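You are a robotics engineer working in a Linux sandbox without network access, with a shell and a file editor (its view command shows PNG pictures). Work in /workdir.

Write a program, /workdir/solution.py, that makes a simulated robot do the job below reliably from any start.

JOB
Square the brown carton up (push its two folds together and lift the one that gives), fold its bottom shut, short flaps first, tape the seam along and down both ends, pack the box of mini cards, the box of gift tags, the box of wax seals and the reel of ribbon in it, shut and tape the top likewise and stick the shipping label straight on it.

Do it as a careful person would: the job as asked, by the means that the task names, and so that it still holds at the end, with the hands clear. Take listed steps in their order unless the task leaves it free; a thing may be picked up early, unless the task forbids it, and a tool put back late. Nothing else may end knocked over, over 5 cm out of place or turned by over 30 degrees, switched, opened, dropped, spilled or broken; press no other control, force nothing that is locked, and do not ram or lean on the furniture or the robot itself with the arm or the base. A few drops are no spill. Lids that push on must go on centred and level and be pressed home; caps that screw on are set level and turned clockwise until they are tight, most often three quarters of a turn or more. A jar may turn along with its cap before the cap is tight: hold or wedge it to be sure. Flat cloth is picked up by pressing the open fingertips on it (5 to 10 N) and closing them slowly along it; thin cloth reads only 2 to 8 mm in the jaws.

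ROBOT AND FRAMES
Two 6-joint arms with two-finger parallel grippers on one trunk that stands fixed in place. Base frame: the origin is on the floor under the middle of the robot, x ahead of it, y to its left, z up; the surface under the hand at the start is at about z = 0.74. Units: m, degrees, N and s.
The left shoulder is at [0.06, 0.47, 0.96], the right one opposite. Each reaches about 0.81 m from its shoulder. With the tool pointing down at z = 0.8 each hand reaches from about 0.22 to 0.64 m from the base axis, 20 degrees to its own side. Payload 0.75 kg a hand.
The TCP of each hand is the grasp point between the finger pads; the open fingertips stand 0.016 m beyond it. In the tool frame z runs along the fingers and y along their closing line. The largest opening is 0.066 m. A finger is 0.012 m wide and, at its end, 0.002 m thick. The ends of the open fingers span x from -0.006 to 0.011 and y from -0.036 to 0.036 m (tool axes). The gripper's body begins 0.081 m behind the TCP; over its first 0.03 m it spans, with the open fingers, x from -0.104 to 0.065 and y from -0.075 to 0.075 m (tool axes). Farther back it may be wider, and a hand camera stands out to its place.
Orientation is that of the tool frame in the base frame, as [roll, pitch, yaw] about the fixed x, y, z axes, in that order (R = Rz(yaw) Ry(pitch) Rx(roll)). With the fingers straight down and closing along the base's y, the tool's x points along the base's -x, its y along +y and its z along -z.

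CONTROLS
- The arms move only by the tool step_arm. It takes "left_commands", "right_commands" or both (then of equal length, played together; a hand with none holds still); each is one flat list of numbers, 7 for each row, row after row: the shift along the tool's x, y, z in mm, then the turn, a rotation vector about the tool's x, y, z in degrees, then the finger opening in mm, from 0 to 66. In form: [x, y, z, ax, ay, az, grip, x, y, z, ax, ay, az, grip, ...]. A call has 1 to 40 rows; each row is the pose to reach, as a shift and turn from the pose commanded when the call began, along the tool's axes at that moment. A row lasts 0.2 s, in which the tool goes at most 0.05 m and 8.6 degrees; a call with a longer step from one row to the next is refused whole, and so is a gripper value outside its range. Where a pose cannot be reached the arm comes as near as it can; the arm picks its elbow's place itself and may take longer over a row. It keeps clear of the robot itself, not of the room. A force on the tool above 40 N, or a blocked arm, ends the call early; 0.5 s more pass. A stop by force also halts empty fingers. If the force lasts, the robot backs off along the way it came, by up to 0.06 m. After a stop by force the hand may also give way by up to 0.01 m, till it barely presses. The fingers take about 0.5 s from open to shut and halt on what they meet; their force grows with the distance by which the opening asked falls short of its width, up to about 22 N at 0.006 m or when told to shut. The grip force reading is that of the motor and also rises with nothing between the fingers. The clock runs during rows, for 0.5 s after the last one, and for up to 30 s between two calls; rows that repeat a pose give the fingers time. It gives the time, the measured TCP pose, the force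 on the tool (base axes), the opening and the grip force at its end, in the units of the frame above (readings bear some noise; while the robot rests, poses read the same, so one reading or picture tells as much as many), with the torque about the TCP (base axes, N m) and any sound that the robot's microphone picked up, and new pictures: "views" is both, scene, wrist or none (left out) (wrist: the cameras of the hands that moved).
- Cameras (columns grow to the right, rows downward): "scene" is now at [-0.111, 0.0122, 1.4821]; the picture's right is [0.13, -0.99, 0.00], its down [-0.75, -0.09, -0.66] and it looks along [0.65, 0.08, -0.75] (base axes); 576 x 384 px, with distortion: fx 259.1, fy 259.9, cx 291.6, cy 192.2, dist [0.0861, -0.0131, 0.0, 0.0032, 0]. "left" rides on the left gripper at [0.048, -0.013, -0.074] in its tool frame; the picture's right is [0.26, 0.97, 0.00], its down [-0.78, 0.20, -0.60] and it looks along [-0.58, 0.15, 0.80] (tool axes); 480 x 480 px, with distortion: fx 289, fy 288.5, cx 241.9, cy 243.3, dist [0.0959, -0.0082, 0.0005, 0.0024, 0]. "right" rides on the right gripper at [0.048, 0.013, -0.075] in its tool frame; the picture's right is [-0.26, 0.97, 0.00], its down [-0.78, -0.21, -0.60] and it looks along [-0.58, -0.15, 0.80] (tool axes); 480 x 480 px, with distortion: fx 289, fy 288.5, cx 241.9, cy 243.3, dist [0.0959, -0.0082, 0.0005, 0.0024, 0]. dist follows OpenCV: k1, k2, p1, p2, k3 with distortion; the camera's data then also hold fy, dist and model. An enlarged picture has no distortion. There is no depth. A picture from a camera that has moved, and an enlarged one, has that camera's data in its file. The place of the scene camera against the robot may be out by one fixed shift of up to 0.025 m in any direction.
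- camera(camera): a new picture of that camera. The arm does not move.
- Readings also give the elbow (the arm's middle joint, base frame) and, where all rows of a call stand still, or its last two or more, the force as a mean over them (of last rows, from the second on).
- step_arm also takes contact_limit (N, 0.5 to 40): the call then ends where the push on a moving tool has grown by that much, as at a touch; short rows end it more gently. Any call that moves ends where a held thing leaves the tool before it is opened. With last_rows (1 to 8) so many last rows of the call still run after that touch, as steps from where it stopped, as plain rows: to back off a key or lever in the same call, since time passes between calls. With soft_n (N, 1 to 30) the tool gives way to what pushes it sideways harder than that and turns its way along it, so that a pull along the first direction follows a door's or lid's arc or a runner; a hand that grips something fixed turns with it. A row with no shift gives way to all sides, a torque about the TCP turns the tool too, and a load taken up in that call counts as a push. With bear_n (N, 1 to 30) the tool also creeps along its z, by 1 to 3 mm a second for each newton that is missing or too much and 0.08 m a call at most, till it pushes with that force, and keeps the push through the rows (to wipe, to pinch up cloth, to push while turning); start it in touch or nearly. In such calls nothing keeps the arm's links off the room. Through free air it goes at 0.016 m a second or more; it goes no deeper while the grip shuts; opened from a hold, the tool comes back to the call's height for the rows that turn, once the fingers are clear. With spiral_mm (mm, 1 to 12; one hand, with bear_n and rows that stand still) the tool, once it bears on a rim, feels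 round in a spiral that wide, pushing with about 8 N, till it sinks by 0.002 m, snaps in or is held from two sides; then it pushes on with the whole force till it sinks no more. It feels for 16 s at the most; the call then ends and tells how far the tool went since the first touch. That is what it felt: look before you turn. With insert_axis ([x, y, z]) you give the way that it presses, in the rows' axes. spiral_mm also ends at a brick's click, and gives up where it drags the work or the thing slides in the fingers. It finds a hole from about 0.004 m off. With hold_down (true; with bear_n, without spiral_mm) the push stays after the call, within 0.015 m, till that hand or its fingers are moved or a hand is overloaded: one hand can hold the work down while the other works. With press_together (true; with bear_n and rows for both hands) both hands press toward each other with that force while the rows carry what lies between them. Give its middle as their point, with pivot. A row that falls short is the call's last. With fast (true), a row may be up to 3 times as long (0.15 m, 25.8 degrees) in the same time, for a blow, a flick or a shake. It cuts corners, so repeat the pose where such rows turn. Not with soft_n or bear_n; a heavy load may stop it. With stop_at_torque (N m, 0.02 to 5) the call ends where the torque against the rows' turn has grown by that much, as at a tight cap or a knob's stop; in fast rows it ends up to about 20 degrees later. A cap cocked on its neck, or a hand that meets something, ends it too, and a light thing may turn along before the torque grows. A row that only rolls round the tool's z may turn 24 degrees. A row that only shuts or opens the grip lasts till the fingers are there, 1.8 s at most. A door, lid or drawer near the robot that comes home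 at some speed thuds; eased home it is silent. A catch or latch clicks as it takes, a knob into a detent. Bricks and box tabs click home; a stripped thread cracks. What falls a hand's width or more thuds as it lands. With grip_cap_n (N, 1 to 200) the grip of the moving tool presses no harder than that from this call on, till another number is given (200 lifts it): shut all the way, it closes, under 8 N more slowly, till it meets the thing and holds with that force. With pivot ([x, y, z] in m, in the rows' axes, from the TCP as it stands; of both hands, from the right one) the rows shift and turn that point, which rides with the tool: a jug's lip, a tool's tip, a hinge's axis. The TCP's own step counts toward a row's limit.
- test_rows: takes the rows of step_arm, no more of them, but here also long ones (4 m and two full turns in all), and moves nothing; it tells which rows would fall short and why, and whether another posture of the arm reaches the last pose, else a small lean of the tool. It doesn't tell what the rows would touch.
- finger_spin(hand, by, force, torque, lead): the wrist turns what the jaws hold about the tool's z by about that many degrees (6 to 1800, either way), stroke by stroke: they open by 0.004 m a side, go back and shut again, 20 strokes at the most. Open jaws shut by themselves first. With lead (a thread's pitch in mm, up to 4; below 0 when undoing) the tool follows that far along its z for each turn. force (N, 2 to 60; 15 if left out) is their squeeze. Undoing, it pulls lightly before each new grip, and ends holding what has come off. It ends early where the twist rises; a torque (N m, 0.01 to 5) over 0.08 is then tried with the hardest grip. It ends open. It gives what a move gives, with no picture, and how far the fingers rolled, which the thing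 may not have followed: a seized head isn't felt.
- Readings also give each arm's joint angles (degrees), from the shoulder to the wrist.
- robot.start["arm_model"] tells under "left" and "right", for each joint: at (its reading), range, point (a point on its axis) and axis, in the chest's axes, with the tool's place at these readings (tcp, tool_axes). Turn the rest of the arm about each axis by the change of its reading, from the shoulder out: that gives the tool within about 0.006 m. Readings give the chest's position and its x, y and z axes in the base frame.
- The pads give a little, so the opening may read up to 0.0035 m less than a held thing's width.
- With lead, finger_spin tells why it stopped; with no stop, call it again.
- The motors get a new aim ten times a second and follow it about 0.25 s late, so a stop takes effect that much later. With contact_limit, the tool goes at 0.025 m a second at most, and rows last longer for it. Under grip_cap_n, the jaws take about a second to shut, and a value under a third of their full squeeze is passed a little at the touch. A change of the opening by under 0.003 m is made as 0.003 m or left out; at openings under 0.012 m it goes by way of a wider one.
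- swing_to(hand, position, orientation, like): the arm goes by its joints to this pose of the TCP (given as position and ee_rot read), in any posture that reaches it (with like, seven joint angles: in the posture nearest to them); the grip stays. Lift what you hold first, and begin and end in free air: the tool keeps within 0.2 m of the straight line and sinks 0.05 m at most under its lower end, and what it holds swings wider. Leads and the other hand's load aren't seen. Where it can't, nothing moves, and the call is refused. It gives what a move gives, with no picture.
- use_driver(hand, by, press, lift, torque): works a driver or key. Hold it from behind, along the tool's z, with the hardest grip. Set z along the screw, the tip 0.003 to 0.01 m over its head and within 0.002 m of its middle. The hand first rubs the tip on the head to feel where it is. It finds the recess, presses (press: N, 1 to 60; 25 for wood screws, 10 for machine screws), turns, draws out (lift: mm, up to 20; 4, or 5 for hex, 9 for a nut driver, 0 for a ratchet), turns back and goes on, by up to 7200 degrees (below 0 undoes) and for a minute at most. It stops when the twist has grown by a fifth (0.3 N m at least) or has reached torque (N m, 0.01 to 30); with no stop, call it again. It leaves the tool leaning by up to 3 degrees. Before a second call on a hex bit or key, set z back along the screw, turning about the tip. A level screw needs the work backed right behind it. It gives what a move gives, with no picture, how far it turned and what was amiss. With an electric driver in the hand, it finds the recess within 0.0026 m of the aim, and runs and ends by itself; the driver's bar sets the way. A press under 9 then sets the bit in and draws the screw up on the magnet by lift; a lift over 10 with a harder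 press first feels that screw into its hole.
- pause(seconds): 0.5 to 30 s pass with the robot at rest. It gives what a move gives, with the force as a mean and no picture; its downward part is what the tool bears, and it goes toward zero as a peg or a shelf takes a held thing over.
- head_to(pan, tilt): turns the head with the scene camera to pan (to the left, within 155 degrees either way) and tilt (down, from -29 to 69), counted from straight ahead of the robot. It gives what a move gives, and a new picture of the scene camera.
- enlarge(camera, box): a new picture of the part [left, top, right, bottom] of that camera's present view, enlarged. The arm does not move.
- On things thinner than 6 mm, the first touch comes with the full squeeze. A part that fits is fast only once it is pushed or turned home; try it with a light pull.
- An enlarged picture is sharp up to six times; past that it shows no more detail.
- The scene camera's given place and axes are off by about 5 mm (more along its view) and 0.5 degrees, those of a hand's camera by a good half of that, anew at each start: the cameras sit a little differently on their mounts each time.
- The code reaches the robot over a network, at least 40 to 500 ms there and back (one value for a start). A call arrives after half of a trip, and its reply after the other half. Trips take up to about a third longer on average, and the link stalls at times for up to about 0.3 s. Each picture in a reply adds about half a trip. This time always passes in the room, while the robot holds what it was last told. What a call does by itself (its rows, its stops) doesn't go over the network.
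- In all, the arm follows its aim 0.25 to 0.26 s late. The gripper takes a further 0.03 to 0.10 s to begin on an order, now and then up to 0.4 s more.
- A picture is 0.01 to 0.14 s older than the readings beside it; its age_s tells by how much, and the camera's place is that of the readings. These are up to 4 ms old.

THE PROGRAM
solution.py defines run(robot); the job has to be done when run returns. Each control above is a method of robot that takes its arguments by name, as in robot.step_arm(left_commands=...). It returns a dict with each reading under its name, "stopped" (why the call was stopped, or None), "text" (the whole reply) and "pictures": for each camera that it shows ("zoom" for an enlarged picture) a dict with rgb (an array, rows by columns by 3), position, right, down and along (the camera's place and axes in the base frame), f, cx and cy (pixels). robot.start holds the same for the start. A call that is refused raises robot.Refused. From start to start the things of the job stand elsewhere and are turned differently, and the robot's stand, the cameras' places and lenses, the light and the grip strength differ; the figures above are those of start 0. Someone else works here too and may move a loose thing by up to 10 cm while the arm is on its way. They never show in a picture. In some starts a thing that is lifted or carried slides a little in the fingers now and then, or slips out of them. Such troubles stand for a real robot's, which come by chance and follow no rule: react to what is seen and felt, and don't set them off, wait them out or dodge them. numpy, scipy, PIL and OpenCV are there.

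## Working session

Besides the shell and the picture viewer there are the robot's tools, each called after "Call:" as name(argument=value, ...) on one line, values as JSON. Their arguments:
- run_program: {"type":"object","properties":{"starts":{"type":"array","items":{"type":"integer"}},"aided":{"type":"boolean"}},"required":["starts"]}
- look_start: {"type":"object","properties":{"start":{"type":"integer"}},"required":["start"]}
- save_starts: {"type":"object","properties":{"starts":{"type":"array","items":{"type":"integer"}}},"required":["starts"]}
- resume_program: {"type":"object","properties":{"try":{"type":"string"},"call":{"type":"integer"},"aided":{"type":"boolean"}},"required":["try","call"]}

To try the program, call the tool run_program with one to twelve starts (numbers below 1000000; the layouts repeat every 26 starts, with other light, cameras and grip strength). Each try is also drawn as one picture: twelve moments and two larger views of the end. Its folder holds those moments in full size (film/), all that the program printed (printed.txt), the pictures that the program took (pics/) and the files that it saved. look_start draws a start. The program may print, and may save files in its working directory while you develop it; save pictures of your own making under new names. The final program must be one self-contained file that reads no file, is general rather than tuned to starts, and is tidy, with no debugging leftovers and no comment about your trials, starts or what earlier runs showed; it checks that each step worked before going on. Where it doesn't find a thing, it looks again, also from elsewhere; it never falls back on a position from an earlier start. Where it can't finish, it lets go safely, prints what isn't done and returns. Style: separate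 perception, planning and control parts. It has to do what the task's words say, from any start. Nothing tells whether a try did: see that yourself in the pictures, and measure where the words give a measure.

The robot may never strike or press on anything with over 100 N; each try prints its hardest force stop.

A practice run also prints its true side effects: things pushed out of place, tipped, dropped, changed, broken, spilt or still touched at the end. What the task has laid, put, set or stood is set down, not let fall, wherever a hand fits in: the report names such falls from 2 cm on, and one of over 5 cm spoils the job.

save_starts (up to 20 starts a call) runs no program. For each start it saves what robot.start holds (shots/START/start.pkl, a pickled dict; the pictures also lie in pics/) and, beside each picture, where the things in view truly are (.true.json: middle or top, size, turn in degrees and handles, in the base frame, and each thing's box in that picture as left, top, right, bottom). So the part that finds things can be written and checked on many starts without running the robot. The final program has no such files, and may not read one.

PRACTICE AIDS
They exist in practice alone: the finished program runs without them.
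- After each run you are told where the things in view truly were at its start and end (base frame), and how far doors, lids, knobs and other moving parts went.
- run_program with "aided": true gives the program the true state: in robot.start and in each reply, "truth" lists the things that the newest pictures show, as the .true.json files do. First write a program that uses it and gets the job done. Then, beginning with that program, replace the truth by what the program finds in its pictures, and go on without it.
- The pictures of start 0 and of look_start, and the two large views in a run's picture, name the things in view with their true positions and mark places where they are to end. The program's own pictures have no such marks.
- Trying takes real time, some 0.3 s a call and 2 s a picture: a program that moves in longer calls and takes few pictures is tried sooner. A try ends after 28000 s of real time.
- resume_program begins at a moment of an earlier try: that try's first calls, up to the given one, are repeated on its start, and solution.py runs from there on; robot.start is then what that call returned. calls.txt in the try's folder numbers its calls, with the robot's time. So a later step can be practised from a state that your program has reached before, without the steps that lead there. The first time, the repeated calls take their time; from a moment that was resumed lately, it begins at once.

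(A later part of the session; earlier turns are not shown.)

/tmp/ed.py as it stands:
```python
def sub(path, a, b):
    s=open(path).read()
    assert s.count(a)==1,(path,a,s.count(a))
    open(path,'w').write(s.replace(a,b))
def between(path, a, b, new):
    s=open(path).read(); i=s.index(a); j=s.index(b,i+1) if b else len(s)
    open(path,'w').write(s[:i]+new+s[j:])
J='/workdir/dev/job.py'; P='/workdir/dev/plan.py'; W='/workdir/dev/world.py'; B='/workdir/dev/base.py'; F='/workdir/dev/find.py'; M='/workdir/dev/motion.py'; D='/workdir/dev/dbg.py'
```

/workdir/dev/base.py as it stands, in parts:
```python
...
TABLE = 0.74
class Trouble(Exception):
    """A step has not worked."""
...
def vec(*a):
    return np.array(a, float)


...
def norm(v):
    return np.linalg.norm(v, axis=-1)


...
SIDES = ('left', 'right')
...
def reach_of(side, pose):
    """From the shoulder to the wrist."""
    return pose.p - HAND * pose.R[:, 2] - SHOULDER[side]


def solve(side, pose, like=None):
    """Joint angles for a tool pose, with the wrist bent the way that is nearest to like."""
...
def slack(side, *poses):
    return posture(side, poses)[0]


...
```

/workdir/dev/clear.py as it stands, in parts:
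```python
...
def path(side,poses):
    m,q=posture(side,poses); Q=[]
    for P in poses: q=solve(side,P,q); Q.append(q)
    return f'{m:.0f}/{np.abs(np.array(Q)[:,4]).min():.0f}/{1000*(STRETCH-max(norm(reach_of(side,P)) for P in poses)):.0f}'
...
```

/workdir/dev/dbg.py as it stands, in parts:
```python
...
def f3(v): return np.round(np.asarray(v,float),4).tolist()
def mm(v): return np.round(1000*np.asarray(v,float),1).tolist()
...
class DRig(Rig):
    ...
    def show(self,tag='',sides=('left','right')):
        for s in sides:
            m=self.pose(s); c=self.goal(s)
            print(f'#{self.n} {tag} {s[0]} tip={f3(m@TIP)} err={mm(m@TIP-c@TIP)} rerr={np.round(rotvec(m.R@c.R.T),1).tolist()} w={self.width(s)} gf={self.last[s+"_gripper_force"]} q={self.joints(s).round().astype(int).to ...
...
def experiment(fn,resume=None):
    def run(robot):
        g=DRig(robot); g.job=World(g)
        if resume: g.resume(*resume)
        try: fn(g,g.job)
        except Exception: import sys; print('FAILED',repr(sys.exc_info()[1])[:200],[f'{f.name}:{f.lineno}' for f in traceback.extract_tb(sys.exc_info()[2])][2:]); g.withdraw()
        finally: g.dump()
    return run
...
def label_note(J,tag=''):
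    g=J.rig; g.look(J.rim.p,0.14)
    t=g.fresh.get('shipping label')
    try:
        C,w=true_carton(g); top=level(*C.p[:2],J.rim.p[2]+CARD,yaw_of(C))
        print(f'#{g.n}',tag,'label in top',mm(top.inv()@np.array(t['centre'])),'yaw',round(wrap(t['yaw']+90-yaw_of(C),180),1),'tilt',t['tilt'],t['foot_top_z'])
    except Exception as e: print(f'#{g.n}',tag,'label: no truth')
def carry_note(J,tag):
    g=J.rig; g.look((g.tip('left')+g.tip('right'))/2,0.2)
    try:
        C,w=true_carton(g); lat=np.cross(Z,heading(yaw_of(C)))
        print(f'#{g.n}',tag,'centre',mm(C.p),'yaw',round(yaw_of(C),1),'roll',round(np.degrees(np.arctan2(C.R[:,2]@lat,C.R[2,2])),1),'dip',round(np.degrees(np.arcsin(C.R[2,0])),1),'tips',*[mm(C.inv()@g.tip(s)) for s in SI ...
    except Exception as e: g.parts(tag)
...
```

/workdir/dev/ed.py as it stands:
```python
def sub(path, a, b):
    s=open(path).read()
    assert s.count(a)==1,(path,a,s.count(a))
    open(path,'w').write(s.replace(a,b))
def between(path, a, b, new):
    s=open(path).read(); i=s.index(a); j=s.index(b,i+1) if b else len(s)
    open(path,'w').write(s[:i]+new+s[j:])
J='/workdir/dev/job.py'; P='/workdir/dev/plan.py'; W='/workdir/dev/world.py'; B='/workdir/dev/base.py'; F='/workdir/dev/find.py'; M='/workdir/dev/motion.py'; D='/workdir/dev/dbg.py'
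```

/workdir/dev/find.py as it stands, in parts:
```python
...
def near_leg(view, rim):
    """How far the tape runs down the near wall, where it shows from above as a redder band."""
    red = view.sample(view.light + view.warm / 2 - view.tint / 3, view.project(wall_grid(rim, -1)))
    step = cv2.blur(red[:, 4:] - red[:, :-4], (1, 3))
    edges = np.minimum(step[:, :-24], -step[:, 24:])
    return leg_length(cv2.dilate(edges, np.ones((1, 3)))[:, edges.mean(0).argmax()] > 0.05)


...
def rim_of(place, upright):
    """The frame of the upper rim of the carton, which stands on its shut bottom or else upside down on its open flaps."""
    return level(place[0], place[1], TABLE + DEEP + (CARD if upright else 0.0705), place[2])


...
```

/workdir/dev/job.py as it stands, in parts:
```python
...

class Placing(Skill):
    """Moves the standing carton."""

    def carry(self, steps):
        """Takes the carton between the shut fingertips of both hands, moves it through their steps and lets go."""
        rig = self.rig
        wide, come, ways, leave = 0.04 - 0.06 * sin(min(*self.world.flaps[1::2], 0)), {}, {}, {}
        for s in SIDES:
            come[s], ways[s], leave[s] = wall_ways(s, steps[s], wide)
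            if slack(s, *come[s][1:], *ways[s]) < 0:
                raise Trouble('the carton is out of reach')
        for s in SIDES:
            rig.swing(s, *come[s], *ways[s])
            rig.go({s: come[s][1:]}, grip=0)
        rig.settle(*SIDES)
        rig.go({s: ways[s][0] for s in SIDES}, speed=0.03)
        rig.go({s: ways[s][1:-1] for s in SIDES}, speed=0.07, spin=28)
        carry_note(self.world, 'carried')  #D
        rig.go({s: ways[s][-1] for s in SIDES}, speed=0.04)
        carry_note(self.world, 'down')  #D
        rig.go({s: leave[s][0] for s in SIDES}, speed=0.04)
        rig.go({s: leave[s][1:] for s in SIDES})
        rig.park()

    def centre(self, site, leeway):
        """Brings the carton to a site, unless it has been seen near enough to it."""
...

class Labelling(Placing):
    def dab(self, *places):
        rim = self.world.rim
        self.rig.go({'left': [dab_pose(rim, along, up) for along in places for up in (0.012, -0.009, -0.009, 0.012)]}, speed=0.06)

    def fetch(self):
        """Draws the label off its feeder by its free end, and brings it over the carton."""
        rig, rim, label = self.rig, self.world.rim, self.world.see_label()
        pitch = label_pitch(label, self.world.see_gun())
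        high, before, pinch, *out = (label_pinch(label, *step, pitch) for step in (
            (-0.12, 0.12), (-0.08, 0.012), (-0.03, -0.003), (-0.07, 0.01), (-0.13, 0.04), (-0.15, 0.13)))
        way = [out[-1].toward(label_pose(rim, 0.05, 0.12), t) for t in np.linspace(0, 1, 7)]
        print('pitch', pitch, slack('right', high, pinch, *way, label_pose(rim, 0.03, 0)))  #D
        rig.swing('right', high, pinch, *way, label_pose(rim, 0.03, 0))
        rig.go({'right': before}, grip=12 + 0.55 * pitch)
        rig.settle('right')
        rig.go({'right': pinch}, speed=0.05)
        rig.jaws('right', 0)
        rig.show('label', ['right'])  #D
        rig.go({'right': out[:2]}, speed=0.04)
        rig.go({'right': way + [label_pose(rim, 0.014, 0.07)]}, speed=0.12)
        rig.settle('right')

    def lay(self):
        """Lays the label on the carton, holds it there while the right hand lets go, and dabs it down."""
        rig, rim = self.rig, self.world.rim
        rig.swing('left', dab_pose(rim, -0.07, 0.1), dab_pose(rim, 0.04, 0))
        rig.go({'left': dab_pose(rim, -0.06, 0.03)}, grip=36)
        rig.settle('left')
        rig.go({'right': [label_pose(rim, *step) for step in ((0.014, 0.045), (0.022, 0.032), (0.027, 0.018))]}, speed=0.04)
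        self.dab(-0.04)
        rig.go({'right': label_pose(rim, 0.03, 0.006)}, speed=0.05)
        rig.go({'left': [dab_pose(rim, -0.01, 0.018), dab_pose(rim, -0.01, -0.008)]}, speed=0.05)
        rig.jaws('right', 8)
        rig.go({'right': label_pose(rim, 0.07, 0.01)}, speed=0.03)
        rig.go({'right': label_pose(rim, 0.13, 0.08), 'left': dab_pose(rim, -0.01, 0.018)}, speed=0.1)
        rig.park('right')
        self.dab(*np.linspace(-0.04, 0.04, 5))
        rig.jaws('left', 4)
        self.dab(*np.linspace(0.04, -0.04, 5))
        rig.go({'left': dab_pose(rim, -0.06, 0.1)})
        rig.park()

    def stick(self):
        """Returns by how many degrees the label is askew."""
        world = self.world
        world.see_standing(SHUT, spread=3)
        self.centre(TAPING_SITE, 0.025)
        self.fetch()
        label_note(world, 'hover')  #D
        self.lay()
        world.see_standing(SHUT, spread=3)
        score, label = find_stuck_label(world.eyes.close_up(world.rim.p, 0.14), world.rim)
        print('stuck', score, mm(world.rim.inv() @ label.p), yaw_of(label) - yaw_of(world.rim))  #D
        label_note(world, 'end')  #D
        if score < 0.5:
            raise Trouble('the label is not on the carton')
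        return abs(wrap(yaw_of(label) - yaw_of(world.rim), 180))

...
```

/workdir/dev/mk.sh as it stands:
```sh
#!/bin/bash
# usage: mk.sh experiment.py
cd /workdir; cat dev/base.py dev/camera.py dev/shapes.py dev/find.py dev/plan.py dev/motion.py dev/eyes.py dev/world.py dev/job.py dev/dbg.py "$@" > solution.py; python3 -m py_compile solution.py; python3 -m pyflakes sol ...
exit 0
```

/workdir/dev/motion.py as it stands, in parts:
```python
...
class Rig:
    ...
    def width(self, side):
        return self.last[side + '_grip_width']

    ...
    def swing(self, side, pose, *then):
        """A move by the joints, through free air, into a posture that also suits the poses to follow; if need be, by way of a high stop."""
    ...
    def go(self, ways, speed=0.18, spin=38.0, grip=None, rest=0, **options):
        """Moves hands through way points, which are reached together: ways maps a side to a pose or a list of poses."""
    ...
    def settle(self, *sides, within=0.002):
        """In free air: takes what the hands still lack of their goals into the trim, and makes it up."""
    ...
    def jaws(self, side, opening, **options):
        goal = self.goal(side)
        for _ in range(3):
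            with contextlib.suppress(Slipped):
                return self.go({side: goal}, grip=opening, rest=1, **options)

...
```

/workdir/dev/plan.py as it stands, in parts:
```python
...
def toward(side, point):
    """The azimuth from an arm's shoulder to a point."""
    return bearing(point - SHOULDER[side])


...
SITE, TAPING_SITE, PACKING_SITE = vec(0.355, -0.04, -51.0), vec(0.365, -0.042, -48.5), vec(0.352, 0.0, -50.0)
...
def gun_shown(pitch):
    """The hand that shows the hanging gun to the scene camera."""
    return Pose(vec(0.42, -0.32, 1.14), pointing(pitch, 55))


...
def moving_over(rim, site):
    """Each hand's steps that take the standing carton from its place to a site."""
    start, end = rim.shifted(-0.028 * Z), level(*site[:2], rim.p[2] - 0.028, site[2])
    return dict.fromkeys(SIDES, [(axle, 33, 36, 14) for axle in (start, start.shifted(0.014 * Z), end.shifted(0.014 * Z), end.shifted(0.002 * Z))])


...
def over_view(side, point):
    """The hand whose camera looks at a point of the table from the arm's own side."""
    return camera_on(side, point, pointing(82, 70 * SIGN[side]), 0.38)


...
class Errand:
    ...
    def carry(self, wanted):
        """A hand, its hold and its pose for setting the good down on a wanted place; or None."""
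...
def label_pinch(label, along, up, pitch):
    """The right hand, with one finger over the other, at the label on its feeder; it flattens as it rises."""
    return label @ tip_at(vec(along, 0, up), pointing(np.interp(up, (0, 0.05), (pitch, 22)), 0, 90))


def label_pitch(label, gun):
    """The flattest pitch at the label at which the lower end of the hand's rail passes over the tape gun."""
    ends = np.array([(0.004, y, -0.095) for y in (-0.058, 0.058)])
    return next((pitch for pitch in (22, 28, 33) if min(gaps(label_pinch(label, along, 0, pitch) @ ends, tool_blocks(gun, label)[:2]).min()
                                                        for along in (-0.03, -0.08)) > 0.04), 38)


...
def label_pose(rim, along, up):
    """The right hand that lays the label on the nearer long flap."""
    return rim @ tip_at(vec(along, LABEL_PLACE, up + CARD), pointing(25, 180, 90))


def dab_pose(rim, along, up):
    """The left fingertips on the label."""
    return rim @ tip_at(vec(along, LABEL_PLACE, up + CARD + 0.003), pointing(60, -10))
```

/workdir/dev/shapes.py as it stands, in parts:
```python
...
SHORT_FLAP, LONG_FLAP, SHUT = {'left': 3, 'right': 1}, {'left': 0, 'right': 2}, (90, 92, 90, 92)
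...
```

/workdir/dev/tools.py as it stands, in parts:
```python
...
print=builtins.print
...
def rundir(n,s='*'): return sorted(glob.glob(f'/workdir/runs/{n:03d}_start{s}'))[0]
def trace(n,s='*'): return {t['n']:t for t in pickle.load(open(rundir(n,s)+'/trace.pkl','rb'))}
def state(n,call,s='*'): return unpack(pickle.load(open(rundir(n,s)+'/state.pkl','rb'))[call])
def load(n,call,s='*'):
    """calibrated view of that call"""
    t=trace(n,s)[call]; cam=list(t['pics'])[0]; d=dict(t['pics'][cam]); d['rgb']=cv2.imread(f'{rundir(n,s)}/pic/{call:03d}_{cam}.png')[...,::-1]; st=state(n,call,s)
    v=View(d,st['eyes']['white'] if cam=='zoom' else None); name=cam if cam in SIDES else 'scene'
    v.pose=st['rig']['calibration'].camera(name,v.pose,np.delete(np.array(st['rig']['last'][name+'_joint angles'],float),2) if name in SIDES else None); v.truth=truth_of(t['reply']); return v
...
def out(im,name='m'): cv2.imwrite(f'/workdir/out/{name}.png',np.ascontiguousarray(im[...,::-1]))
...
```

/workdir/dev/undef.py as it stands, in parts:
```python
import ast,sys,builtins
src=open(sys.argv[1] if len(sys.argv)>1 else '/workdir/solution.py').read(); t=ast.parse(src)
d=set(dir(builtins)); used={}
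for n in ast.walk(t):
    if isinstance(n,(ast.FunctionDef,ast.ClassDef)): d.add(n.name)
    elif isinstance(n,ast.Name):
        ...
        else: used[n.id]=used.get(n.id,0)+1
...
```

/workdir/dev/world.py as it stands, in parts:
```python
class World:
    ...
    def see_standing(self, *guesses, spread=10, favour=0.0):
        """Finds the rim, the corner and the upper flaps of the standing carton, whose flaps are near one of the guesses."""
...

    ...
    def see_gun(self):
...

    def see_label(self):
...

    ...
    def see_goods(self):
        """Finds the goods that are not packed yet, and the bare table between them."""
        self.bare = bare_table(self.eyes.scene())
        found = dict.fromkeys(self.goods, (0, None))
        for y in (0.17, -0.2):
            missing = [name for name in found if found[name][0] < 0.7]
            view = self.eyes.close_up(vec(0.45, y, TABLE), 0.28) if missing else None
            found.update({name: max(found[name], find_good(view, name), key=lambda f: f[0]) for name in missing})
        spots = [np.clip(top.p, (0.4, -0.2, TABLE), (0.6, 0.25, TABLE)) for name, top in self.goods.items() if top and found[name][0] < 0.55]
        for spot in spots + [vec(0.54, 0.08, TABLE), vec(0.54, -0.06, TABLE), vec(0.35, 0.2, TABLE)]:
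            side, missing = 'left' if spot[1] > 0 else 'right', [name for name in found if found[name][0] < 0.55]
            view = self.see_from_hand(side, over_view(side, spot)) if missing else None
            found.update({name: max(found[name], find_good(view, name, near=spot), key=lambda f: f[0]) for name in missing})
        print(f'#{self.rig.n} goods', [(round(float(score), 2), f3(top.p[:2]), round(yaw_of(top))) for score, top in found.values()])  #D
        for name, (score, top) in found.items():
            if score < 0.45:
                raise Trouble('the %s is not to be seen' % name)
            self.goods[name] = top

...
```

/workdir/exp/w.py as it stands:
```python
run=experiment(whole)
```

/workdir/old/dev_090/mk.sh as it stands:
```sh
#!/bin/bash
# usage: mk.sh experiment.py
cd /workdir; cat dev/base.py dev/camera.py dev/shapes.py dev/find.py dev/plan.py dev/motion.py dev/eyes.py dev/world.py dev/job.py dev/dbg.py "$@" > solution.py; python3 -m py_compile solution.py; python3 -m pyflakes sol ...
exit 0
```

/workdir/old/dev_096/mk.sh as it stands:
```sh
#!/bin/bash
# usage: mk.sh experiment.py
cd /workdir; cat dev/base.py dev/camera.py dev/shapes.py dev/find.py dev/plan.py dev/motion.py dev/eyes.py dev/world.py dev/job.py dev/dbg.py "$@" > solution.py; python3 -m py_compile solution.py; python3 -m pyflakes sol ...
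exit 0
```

```bash
cd /workdir && python3 - <<'E'
import sys; sys.path.insert(0,'dev')
from ed import *
between(J,"class Labelling(Placing):","    def lay(self):",'''class Labelling(Placing):
    def __init__(self, world):
        super().__init__(world)
        self.depths, self.in_hand = itertools.cycle((-0.037, -0.031, -0.034)), False

    def dab(self, *places):
        rim = self.world.rim
        self.rig.go({'left': [dab_pose(rim, along, up) for along in places for up in (0.012, -0.009, -0.009, 0.012)]}, speed=0.06)

    def pinch(self, label, pitch):
        """Shuts the fingers on the label's free end, and nearer to the end if they meet the feeder's lip."""
        rig, depth = self.rig, next(self.depths)
        for back in (0, 0.005, 0.01):
            with contextlib.suppress(Stopped):
                rig.go({'right': label_pinch(label, depth - back, -0.003, pitch)}, speed=0.05, grip=12 + 0.55 * pitch)
                rig.settle('right')
                rig.jaws('right', 0)
                rig.show('label', ['right'])  #D
                if rig.width('right') < 0.0015:
                    return
            with contextlib.suppress(Stopped):
                rig.jaws('right', 12 + 0.55 * pitch)
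        raise Trouble('the label could not be taken')

    def fetch(self):
        """Draws the label off its feeder by its free end, and brings it over the carton."""
        rig, rim, label = self.rig, self.world.rim, self.world.see_label()
        pitch = label_pitch(label, self.world.see_gun())
        high, before, *out = (label_pinch(label, *step, pitch) for step in ((-0.12, 0.12), (-0.08, 0.012), (-0.075, 0.01), (-0.13, 0.04), (-0.15, 0.13)))
        way = [out[-1].toward(label_pose(rim, 0.05, 0.12), t) for t in np.linspace(0, 1, 7)]
        print('pitch', pitch, slack('right', high, before, *way, label_pose(rim, 0.03, 0)))  #D
        rig.swing('right', high, label_pinch(label, -0.03, 0, pitch), *way, label_pose(rim, 0.03, 0))
        rig.go({'right': before}, grip=12 + 0.55 * pitch)
        rig.settle('right')
        self.pinch(label, pitch)
        self.in_hand = True
        rig.go({'right': out[:2]}, speed=0.04)
        rig.go({'right': way}, speed=0.12)

''')
between(J,"    def lay(self):","        rig.go({'right': label_pose(rim, 0.13, 0.08), 'left'",'''    def lay(self):
        """Lays the label on the carton, holds it there while the right hand lets go, and dabs it down."""
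        rig, rim = self.rig, self.world.rim
        rig.go({'right': label_pose(rim, 0.019, 0.07)}, speed=0.12)
        rig.settle('right')
        label_note(self.world, 'hover')  #D
        rig.swing('left', dab_pose(rim, -0.07, 0.1), dab_pose(rim, 0.04, 0))
        rig.go({'left': dab_pose(rim, -0.06, 0.03)}, grip=36)
        rig.settle('left')
        self.in_hand = False
        rig.go({'right': [label_pose(rim, *step) for step in ((0.019, 0.045), (0.027, 0.032), (0.032, 0.018))]}, speed=0.04)
        self.dab(-0.04)
        rig.go({'right': label_pose(rim, 0.035, 0.006)}, speed=0.05)
        rig.go({'left': [dab_pose(rim, -0.01, 0.018), dab_pose(rim, -0.01, -0.008)]}, speed=0.05)
        rig.jaws('right', 8)
        rig.go({'right': label_pose(rim, 0.075, 0.01)}, speed=0.03)
''')
sub(J,"""        self.centre(TAPING_SITE, 0.025)
        self.fetch()
        label_note(world, 'hover')  #D
""","""        if self.in_hand:
            self.rig.swing('right', label_pose(world.rim, 0.05, 0.14), label_pose(world.rim, 0.03, 0))
        else:
            self.centre(TAPING_SITE, 0.025)
            self.fetch()
""")
sub(J,"""        rig.go({s: leave[s][0] for s in SIDES}, speed=0.04)
""","""        rig.go({s: leave[s][0] for s in SIDES}, speed=0.04, grip=RELEASE[0])
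        carry_note(self.world, 'left')  #D
""")
sub(J,"class Placing(Skill):","RELEASE = [14]\n\n\nclass Placing(Skill):")
E
cat > exp/t6.py <<'E'
def main(g,J):
    S=Placing(J); J.see_standing(SHUT,spread=3)
    for k,(rel,site) in enumerate([(0,(0.375,-0.03,-48)),(14,(0.36,-0.05,-47)),(0,(0.375,-0.03,-48)),(14,(0.36,-0.05,-47)),(14,(0.375,-0.03,-48)),(0,(0.36,-0.05,-47)),(14,(0.375,-0.03,-48))]):
        RELEASE[0]=rel; print('RELEASE',rel); site=vec(*site)
        S.carry(moving_over(J.rim,site)); J.rim=rim_of(site,False); J.see_standing(spread=4)
run=experiment(main,('090_start46',265))
E
dev/mk.sh exp/t6.py && python3 dev/undef.py; python3 - <<'E'
exec(open('/workdir/dev/tools.py').read())
import re
for p in (27,10,0,-12): print(p, round(slack('right',gun_shown(p)),1), solve('right',gun_shown(p)).round(), round(norm(reach_of('right',gun_shown(p))),3))
n=96
for s in (56,57,58,59,60,62,63,64,65):
    L=open(rundir(n,s)+'/log.txt').read(); T=trace(n,s)
    for c in map(int,re.findall(r'#(\d+) leg',L)):
        z=max(k for k,t in T.items() if k<=c and t['name']=='enlarge'); Jj=state(n,c-1,s)['job']
        print(s,c,mm(near_leg(load(n,z,s),Jj['rim'])),end='; ')
for spot in ((0.4,-0.2),(0.6,-0.2),(0.6,0),(0.4,0),(0.4,0.01),(0.6,0.01),(0.6,0.25),(0.4,0.25)):
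    side='left' if spot[1]>0 else 'right'; P=over_view(side,vec(*spot,TABLE)); print(spot,f3(P.p),round(slack(side,P),1))
E
```

```text
undefined []
27 62.9 [  1. -19. 115.  61.  55. -78.] 0.374
10 52.1 [  -3.  -19.  126.   89.   56. -104.] 0.328
0 43.7 [  -3.  -16.  131.  104.   61. -118.] 0.305
-12 42.5 [  -2.  -11.  135.  120.   71. -132.] 0.284
56 279 58.0; 57 298 58.0; 57 607 88.0; 58 441 62.0; 58 726 6.0; 59 276 60.0; 59 348 60.0; 60 281 60.0; 60 601 88.0; 62 238 6.0; 62 312 6.0; 62 628 88.0; 63 266 60.0; 63 626 88.0; 64 244 58.0; 64 616 88.0; 65 269 58.0; 65 579 88.0; (0.4, -0.2) [0.2892, -0.3756, 0.9439] 44.6
(0.6, -0.2) [0.4892, -0.3756, 0.9439] 54.2
(0.6, 0) [0.4892, -0.1756, 0.9439] 40.0
(0.4, 0) [0.2892, -0.1756, 0.9439] 66.3
(0.4, 0.01) [0.2892, 0.1856, 0.9439] 65.5
(0.6, 0.01) [0.4892, 0.1856, 0.9439] 41.1
(0.6, 0.25) [0.4892, 0.4256, 0.9439] 55.1
(0.4, 0.25) [0.2892, 0.4256, 0.9439] 42.9
```

```bash
cd /workdir && sed -i 's/np.clip(top.p, (0.4, -0.2, TABLE), (0.6, 0.25, TABLE))/np.clip(top.p, (0.5, -0.2, TABLE), (0.6, 0.25, TABLE))/' dev/world.py && dev/mk.sh exp/t6.py
```

```text
(no output)
```

Call:
resume_program(try="090_start46", call=265, aided=true)

```text
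start 46: the program ran to its end; ended at 655 s after 121 calls; force stops 0; side effects: none; picture: runs/097_start46/film.png
truly, at the start (base frame, m): box of mini cards middle [0.401, 0.218, 0.757], turned -89.0 degrees; brown carton inside top [0.347, -0.015, 0.813], turned -103.0 degrees; box of gift tags middle [0.34, 0.316, 0.754], turned 3.0 degrees; box of wax seals middle [0.491, 0.308, 0.755], turned -117.0 degrees; reel of ribbon middle [0.549, 0.165, 0.754], turned -145.0 degrees; shipping label middle [0.712, -0.267, 0.815], turned -77.0 degrees; brown carton back wall middle [0.358, -0.162, 0.75], turned to 178.0 degrees (shut 90.0, open 0.0); brown carton left wall middle [0.397, 0.004, 0.747], turned to 2.0 degrees (shut 90.0, open 0.0); brown carton back bottom flap middle [0.275, -0.142, 0.75], turned to 0.0 degrees (shut 90.0, open 0.0); brown carton front bottom flap middle [0.307, -0.006, 0.741], turned to 0.0 degrees (shut 90.0, open 0.0); brown carton left bottom flap middle [0.318, 0.023, 0.747], turned to 0.0 degrees (shut 90.0, open 0.0); pack of tissue paper middle [0.535, 0.45, 0.748], turned 2.0 degrees; brown carton back top flap middle [0.441, -0.181, 0.75], turned to 0.0 degrees (shut 90.0, open 0.0); brown carton front top flap middle [0.474, -0.045, 0.741], turned to 0.0 degrees (shut 90.0, open 0.0); brown carton left top flap middle [0.477, -0.015, 0.747], turned to 0.0 degrees (shut 90.0, open 0.0); blue tape gun middle [0.475, -0.349, 0.769], turned 27.0 degrees
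truly, at the end (base frame, m): brown carton middle [0.317, -0.074, 0.86], turned -49.0 degrees; box of mini cards middle [0.29, 0.434, 0.757], turned -90.0 degrees; brown carton inside top [0.372, -0.027, 0.905], turned -49.0 degrees; box of gift tags middle [0.34, 0.316, 0.754], turned 3.0 degrees; box of wax seals middle [0.491, 0.308, 0.755], turned -117.0 degrees; reel of ribbon middle [0.549, 0.165, 0.754], turned -145.0 degrees; shipping label middle [0.712, -0.267, 0.815], turned -77.0 degrees; blue tape gun middle [0.464, -0.36, 0.769], turned 28.0 degrees; brown carton front bottom flap middle [0.344, -0.051, 0.91], turned to 90.2 degrees (shut 90.0, open 0.0); brown carton right bottom flap middle [0.418, -0.079, 0.907], turned to 89.8 degrees (shut 90.0, open 0.0); brown carton right wall middle [0.44, -0.107, 0.86], turned to 87.3 degrees (shut 90.0, open 0.0); brown carton left wall middle [0.308, 0.047, 0.86], turned to 87.3 degrees (shut 90.0, open 0.0)
truly, parts that move: brown carton back wall turns from 90 (shut) to 0 (open) degrees: 178 at the start, 92.7 to 178 on the way, 92.7 at the end; brown carton left wall turns from 90 (shut) to 0 (open) degrees: 2 at the start, 2 to 87.3 on the way, 87.3 at the end; brown carton back bottom flap turns from 90 (shut) to 0 (open) degrees: 0 at the start, 0 to 90.4 on the way, 90.1 at the end; brown carton front bottom flap turns from 90 (shut) to 0 (open) degrees: 0 at the start, 0 to 90.2 on the way, 90.2 at the end; brown carton left bottom flap turns from 90 (shut) to 0 (open) degrees: 0 at the start, 0 to 90.2 on the way, 89.8 at the end; brown carton back top flap turns from 90 (shut) to 0 (open) degrees: 0 at the start, 0 to 0 on the way, 0 at the end; brown carton front top flap turns from 90 (shut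) to 0 (open) degrees: 0 at the start, -0.4 to 0.9 on the way, -0.2 at the end; brown carton left top flap turns from 90 (shut) to 0 (open) degrees: 0 at the start, 0 to 0 on the way, -0 at the end
```

```bash
cd /workdir && grep -E "RELEASE|down centre|left centre|standing|FAILED" runs/097_start46/log.txt | cut -c1-150
```

```text
#266 standing [0.3571, -0.0406] [-47.4, 92.9, 90.1, 92.0, 89.9, 92.0] 0.67  TRUE 0.3555 -0.0397 -47.0 87.3 fb=90.2 rb=90.4
RELEASE 0
#277 down centre [377.2, -35.2, 862.1] yaw -45.4 roll 180.0 dip 0.8 tips [-104.3, -2.5, -18.1] [104.8, -0.6, -22.0]
#279 left centre [373.5, -30.6, 860.0] yaw -45.8 roll 180.0 dip 0.0 tips [-121.7, -6.4, -22.6] [120.5, 0.8, -26.4]
#283 standing [0.3752, -0.0315] [-46.0, 92.8, 90.2, 92.0, 89.6, 92.0] 0.67  TRUE 0.3735 -0.0306 -45.8 87.3 fb=90.2 rb=90.2
RELEASE 14
#294 down centre [360.8, -54.7, 863.1] yaw -43.8 roll -180.0 dip 1.6 tips [-103.5, -3.4, -18.1] [105.9, -0.3, -22.8]
#296 left centre [358.8, -49.3, 860.0] yaw -48.7 roll 180.0 dip 0.0 tips [-121.7, 2.0, -20.8] [120.6, -6.9, -27.7]
#300 standing [0.3603, -0.0491] [-48.8, 92.8, 90.4, 92.0, 89.3, 92.0] 0.71  TRUE 0.3588 -0.0493 -48.7 87.3 fb=90.2 rb=90.0
RELEASE 0
#311 down centre [377.2, -35.2, 863.1] yaw -45.4 roll 180.0 dip 1.6 tips [-103.5, -2.4, -17.8] [105.4, -0.9, -21.4]
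#313 left centre [373.8, -31.0, 860.0] yaw -46.2 roll 180.0 dip 0.0 tips [-121.2, -6.1, -21.3] [118.1, 0.3, -26.3]
#317 standing [0.3756, -0.0307] [-46.5, 92.7, 90.7, 92.0, 89.1, 92.0] 0.69  TRUE 0.3738 -0.031 -46.2 87.3 fb=90.2 rb=90.0
RELEASE 14
#328 down centre [361.5, -54.5, 863.1] yaw -44.6 roll -180.0 dip 1.6 tips [-104.0, -1.5, -17.7] [104.9, -0.3, -22.9]
#330 left centre [358.8, -49.3, 860.0] yaw -48.7 roll 180.0 dip 0.0 tips [-121.9, 2.5, -20.8] [119.7, -5.9, -27.9]
#334 standing [0.3602, -0.0496] [-48.7, 92.9, 91.0, 92.0, 88.8, 92.0] 0.69  TRUE 0.3588 -0.0493 -48.7 87.3 fb=90.2 rb=89.9
RELEASE 14
#346 down centre [377.2, -34.2, 863.1] yaw -45.4 roll 180.0 dip 1.6 tips [-103.5, -1.9, -18.1] [105.5, 1.0, -19.9]
#348 left centre [374.4, -30.1, 860.0] yaw -49.5 roll 180.0 dip 0.0 tips [-122.0, 2.9, -21.9] [119.5, -4.3, -24.4]
#352 standing [0.376, -0.0311] [-50.0, 92.8, 91.3, 92.0, 88.4, 92.0] 0.74  TRUE 0.3744 -0.0301 -49.5 87.3 fb=90.2 rb=89.9
RELEASE 0
#363 down centre [362.1, -54.1, 863.6] yaw -44.2 roll 179.6 dip 2.0 tips [-104.1, -1.4, -19.4] [104.8, 0.9, -21.5]
#365 left centre [358.2, -50.1, 860.0] yaw -44.2 roll 180.0 dip 0.0 tips [-121.5, -7.1, -21.9] [119.1, 3.0, -27.0]
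#369 standing [0.3597, -0.0505] [-44.5, 92.8, 91.6, 92.0, 88.3, 92.0] 0.71  TRUE 0.3582 -0.0501 -44.2 87.3 fb=90.2 rb=89.8
RELEASE 14
#380 down centre [378.2, -36.2, 863.1] yaw -45.4 roll 180.0 dip 1.6 tips [-104.6, -1.5, -19.2] [104.6, -0.4, -20.7]
#382 left centre [373.4, -30.1, 860.0] yaw -49.5 roll 180.0 dip 0.0 tips [-120.4, 2.4, -22.6] [118.6, -6.6, -25.7]
#386 standing [0.3754, -0.0306] [-49.3, 92.8, 91.8, 92.0, 88.1, 92.0] 0.71  TRUE 0.3734 -0.0301 -49.5 87.3 fb=90.2 rb=89.8
```

```bash
cd /workdir && python3 - <<'E'
import sys; sys.path.insert(0,'dev')
from ed import *
sub(J,"grip=RELEASE[0]","grip=12"); sub(J,"RELEASE = [14]\n\n\n","")
E
dev/mk.sh exp/w.py && python3 dev/undef.py && cp -r dev old/dev_098
```

```text
undefined []
```

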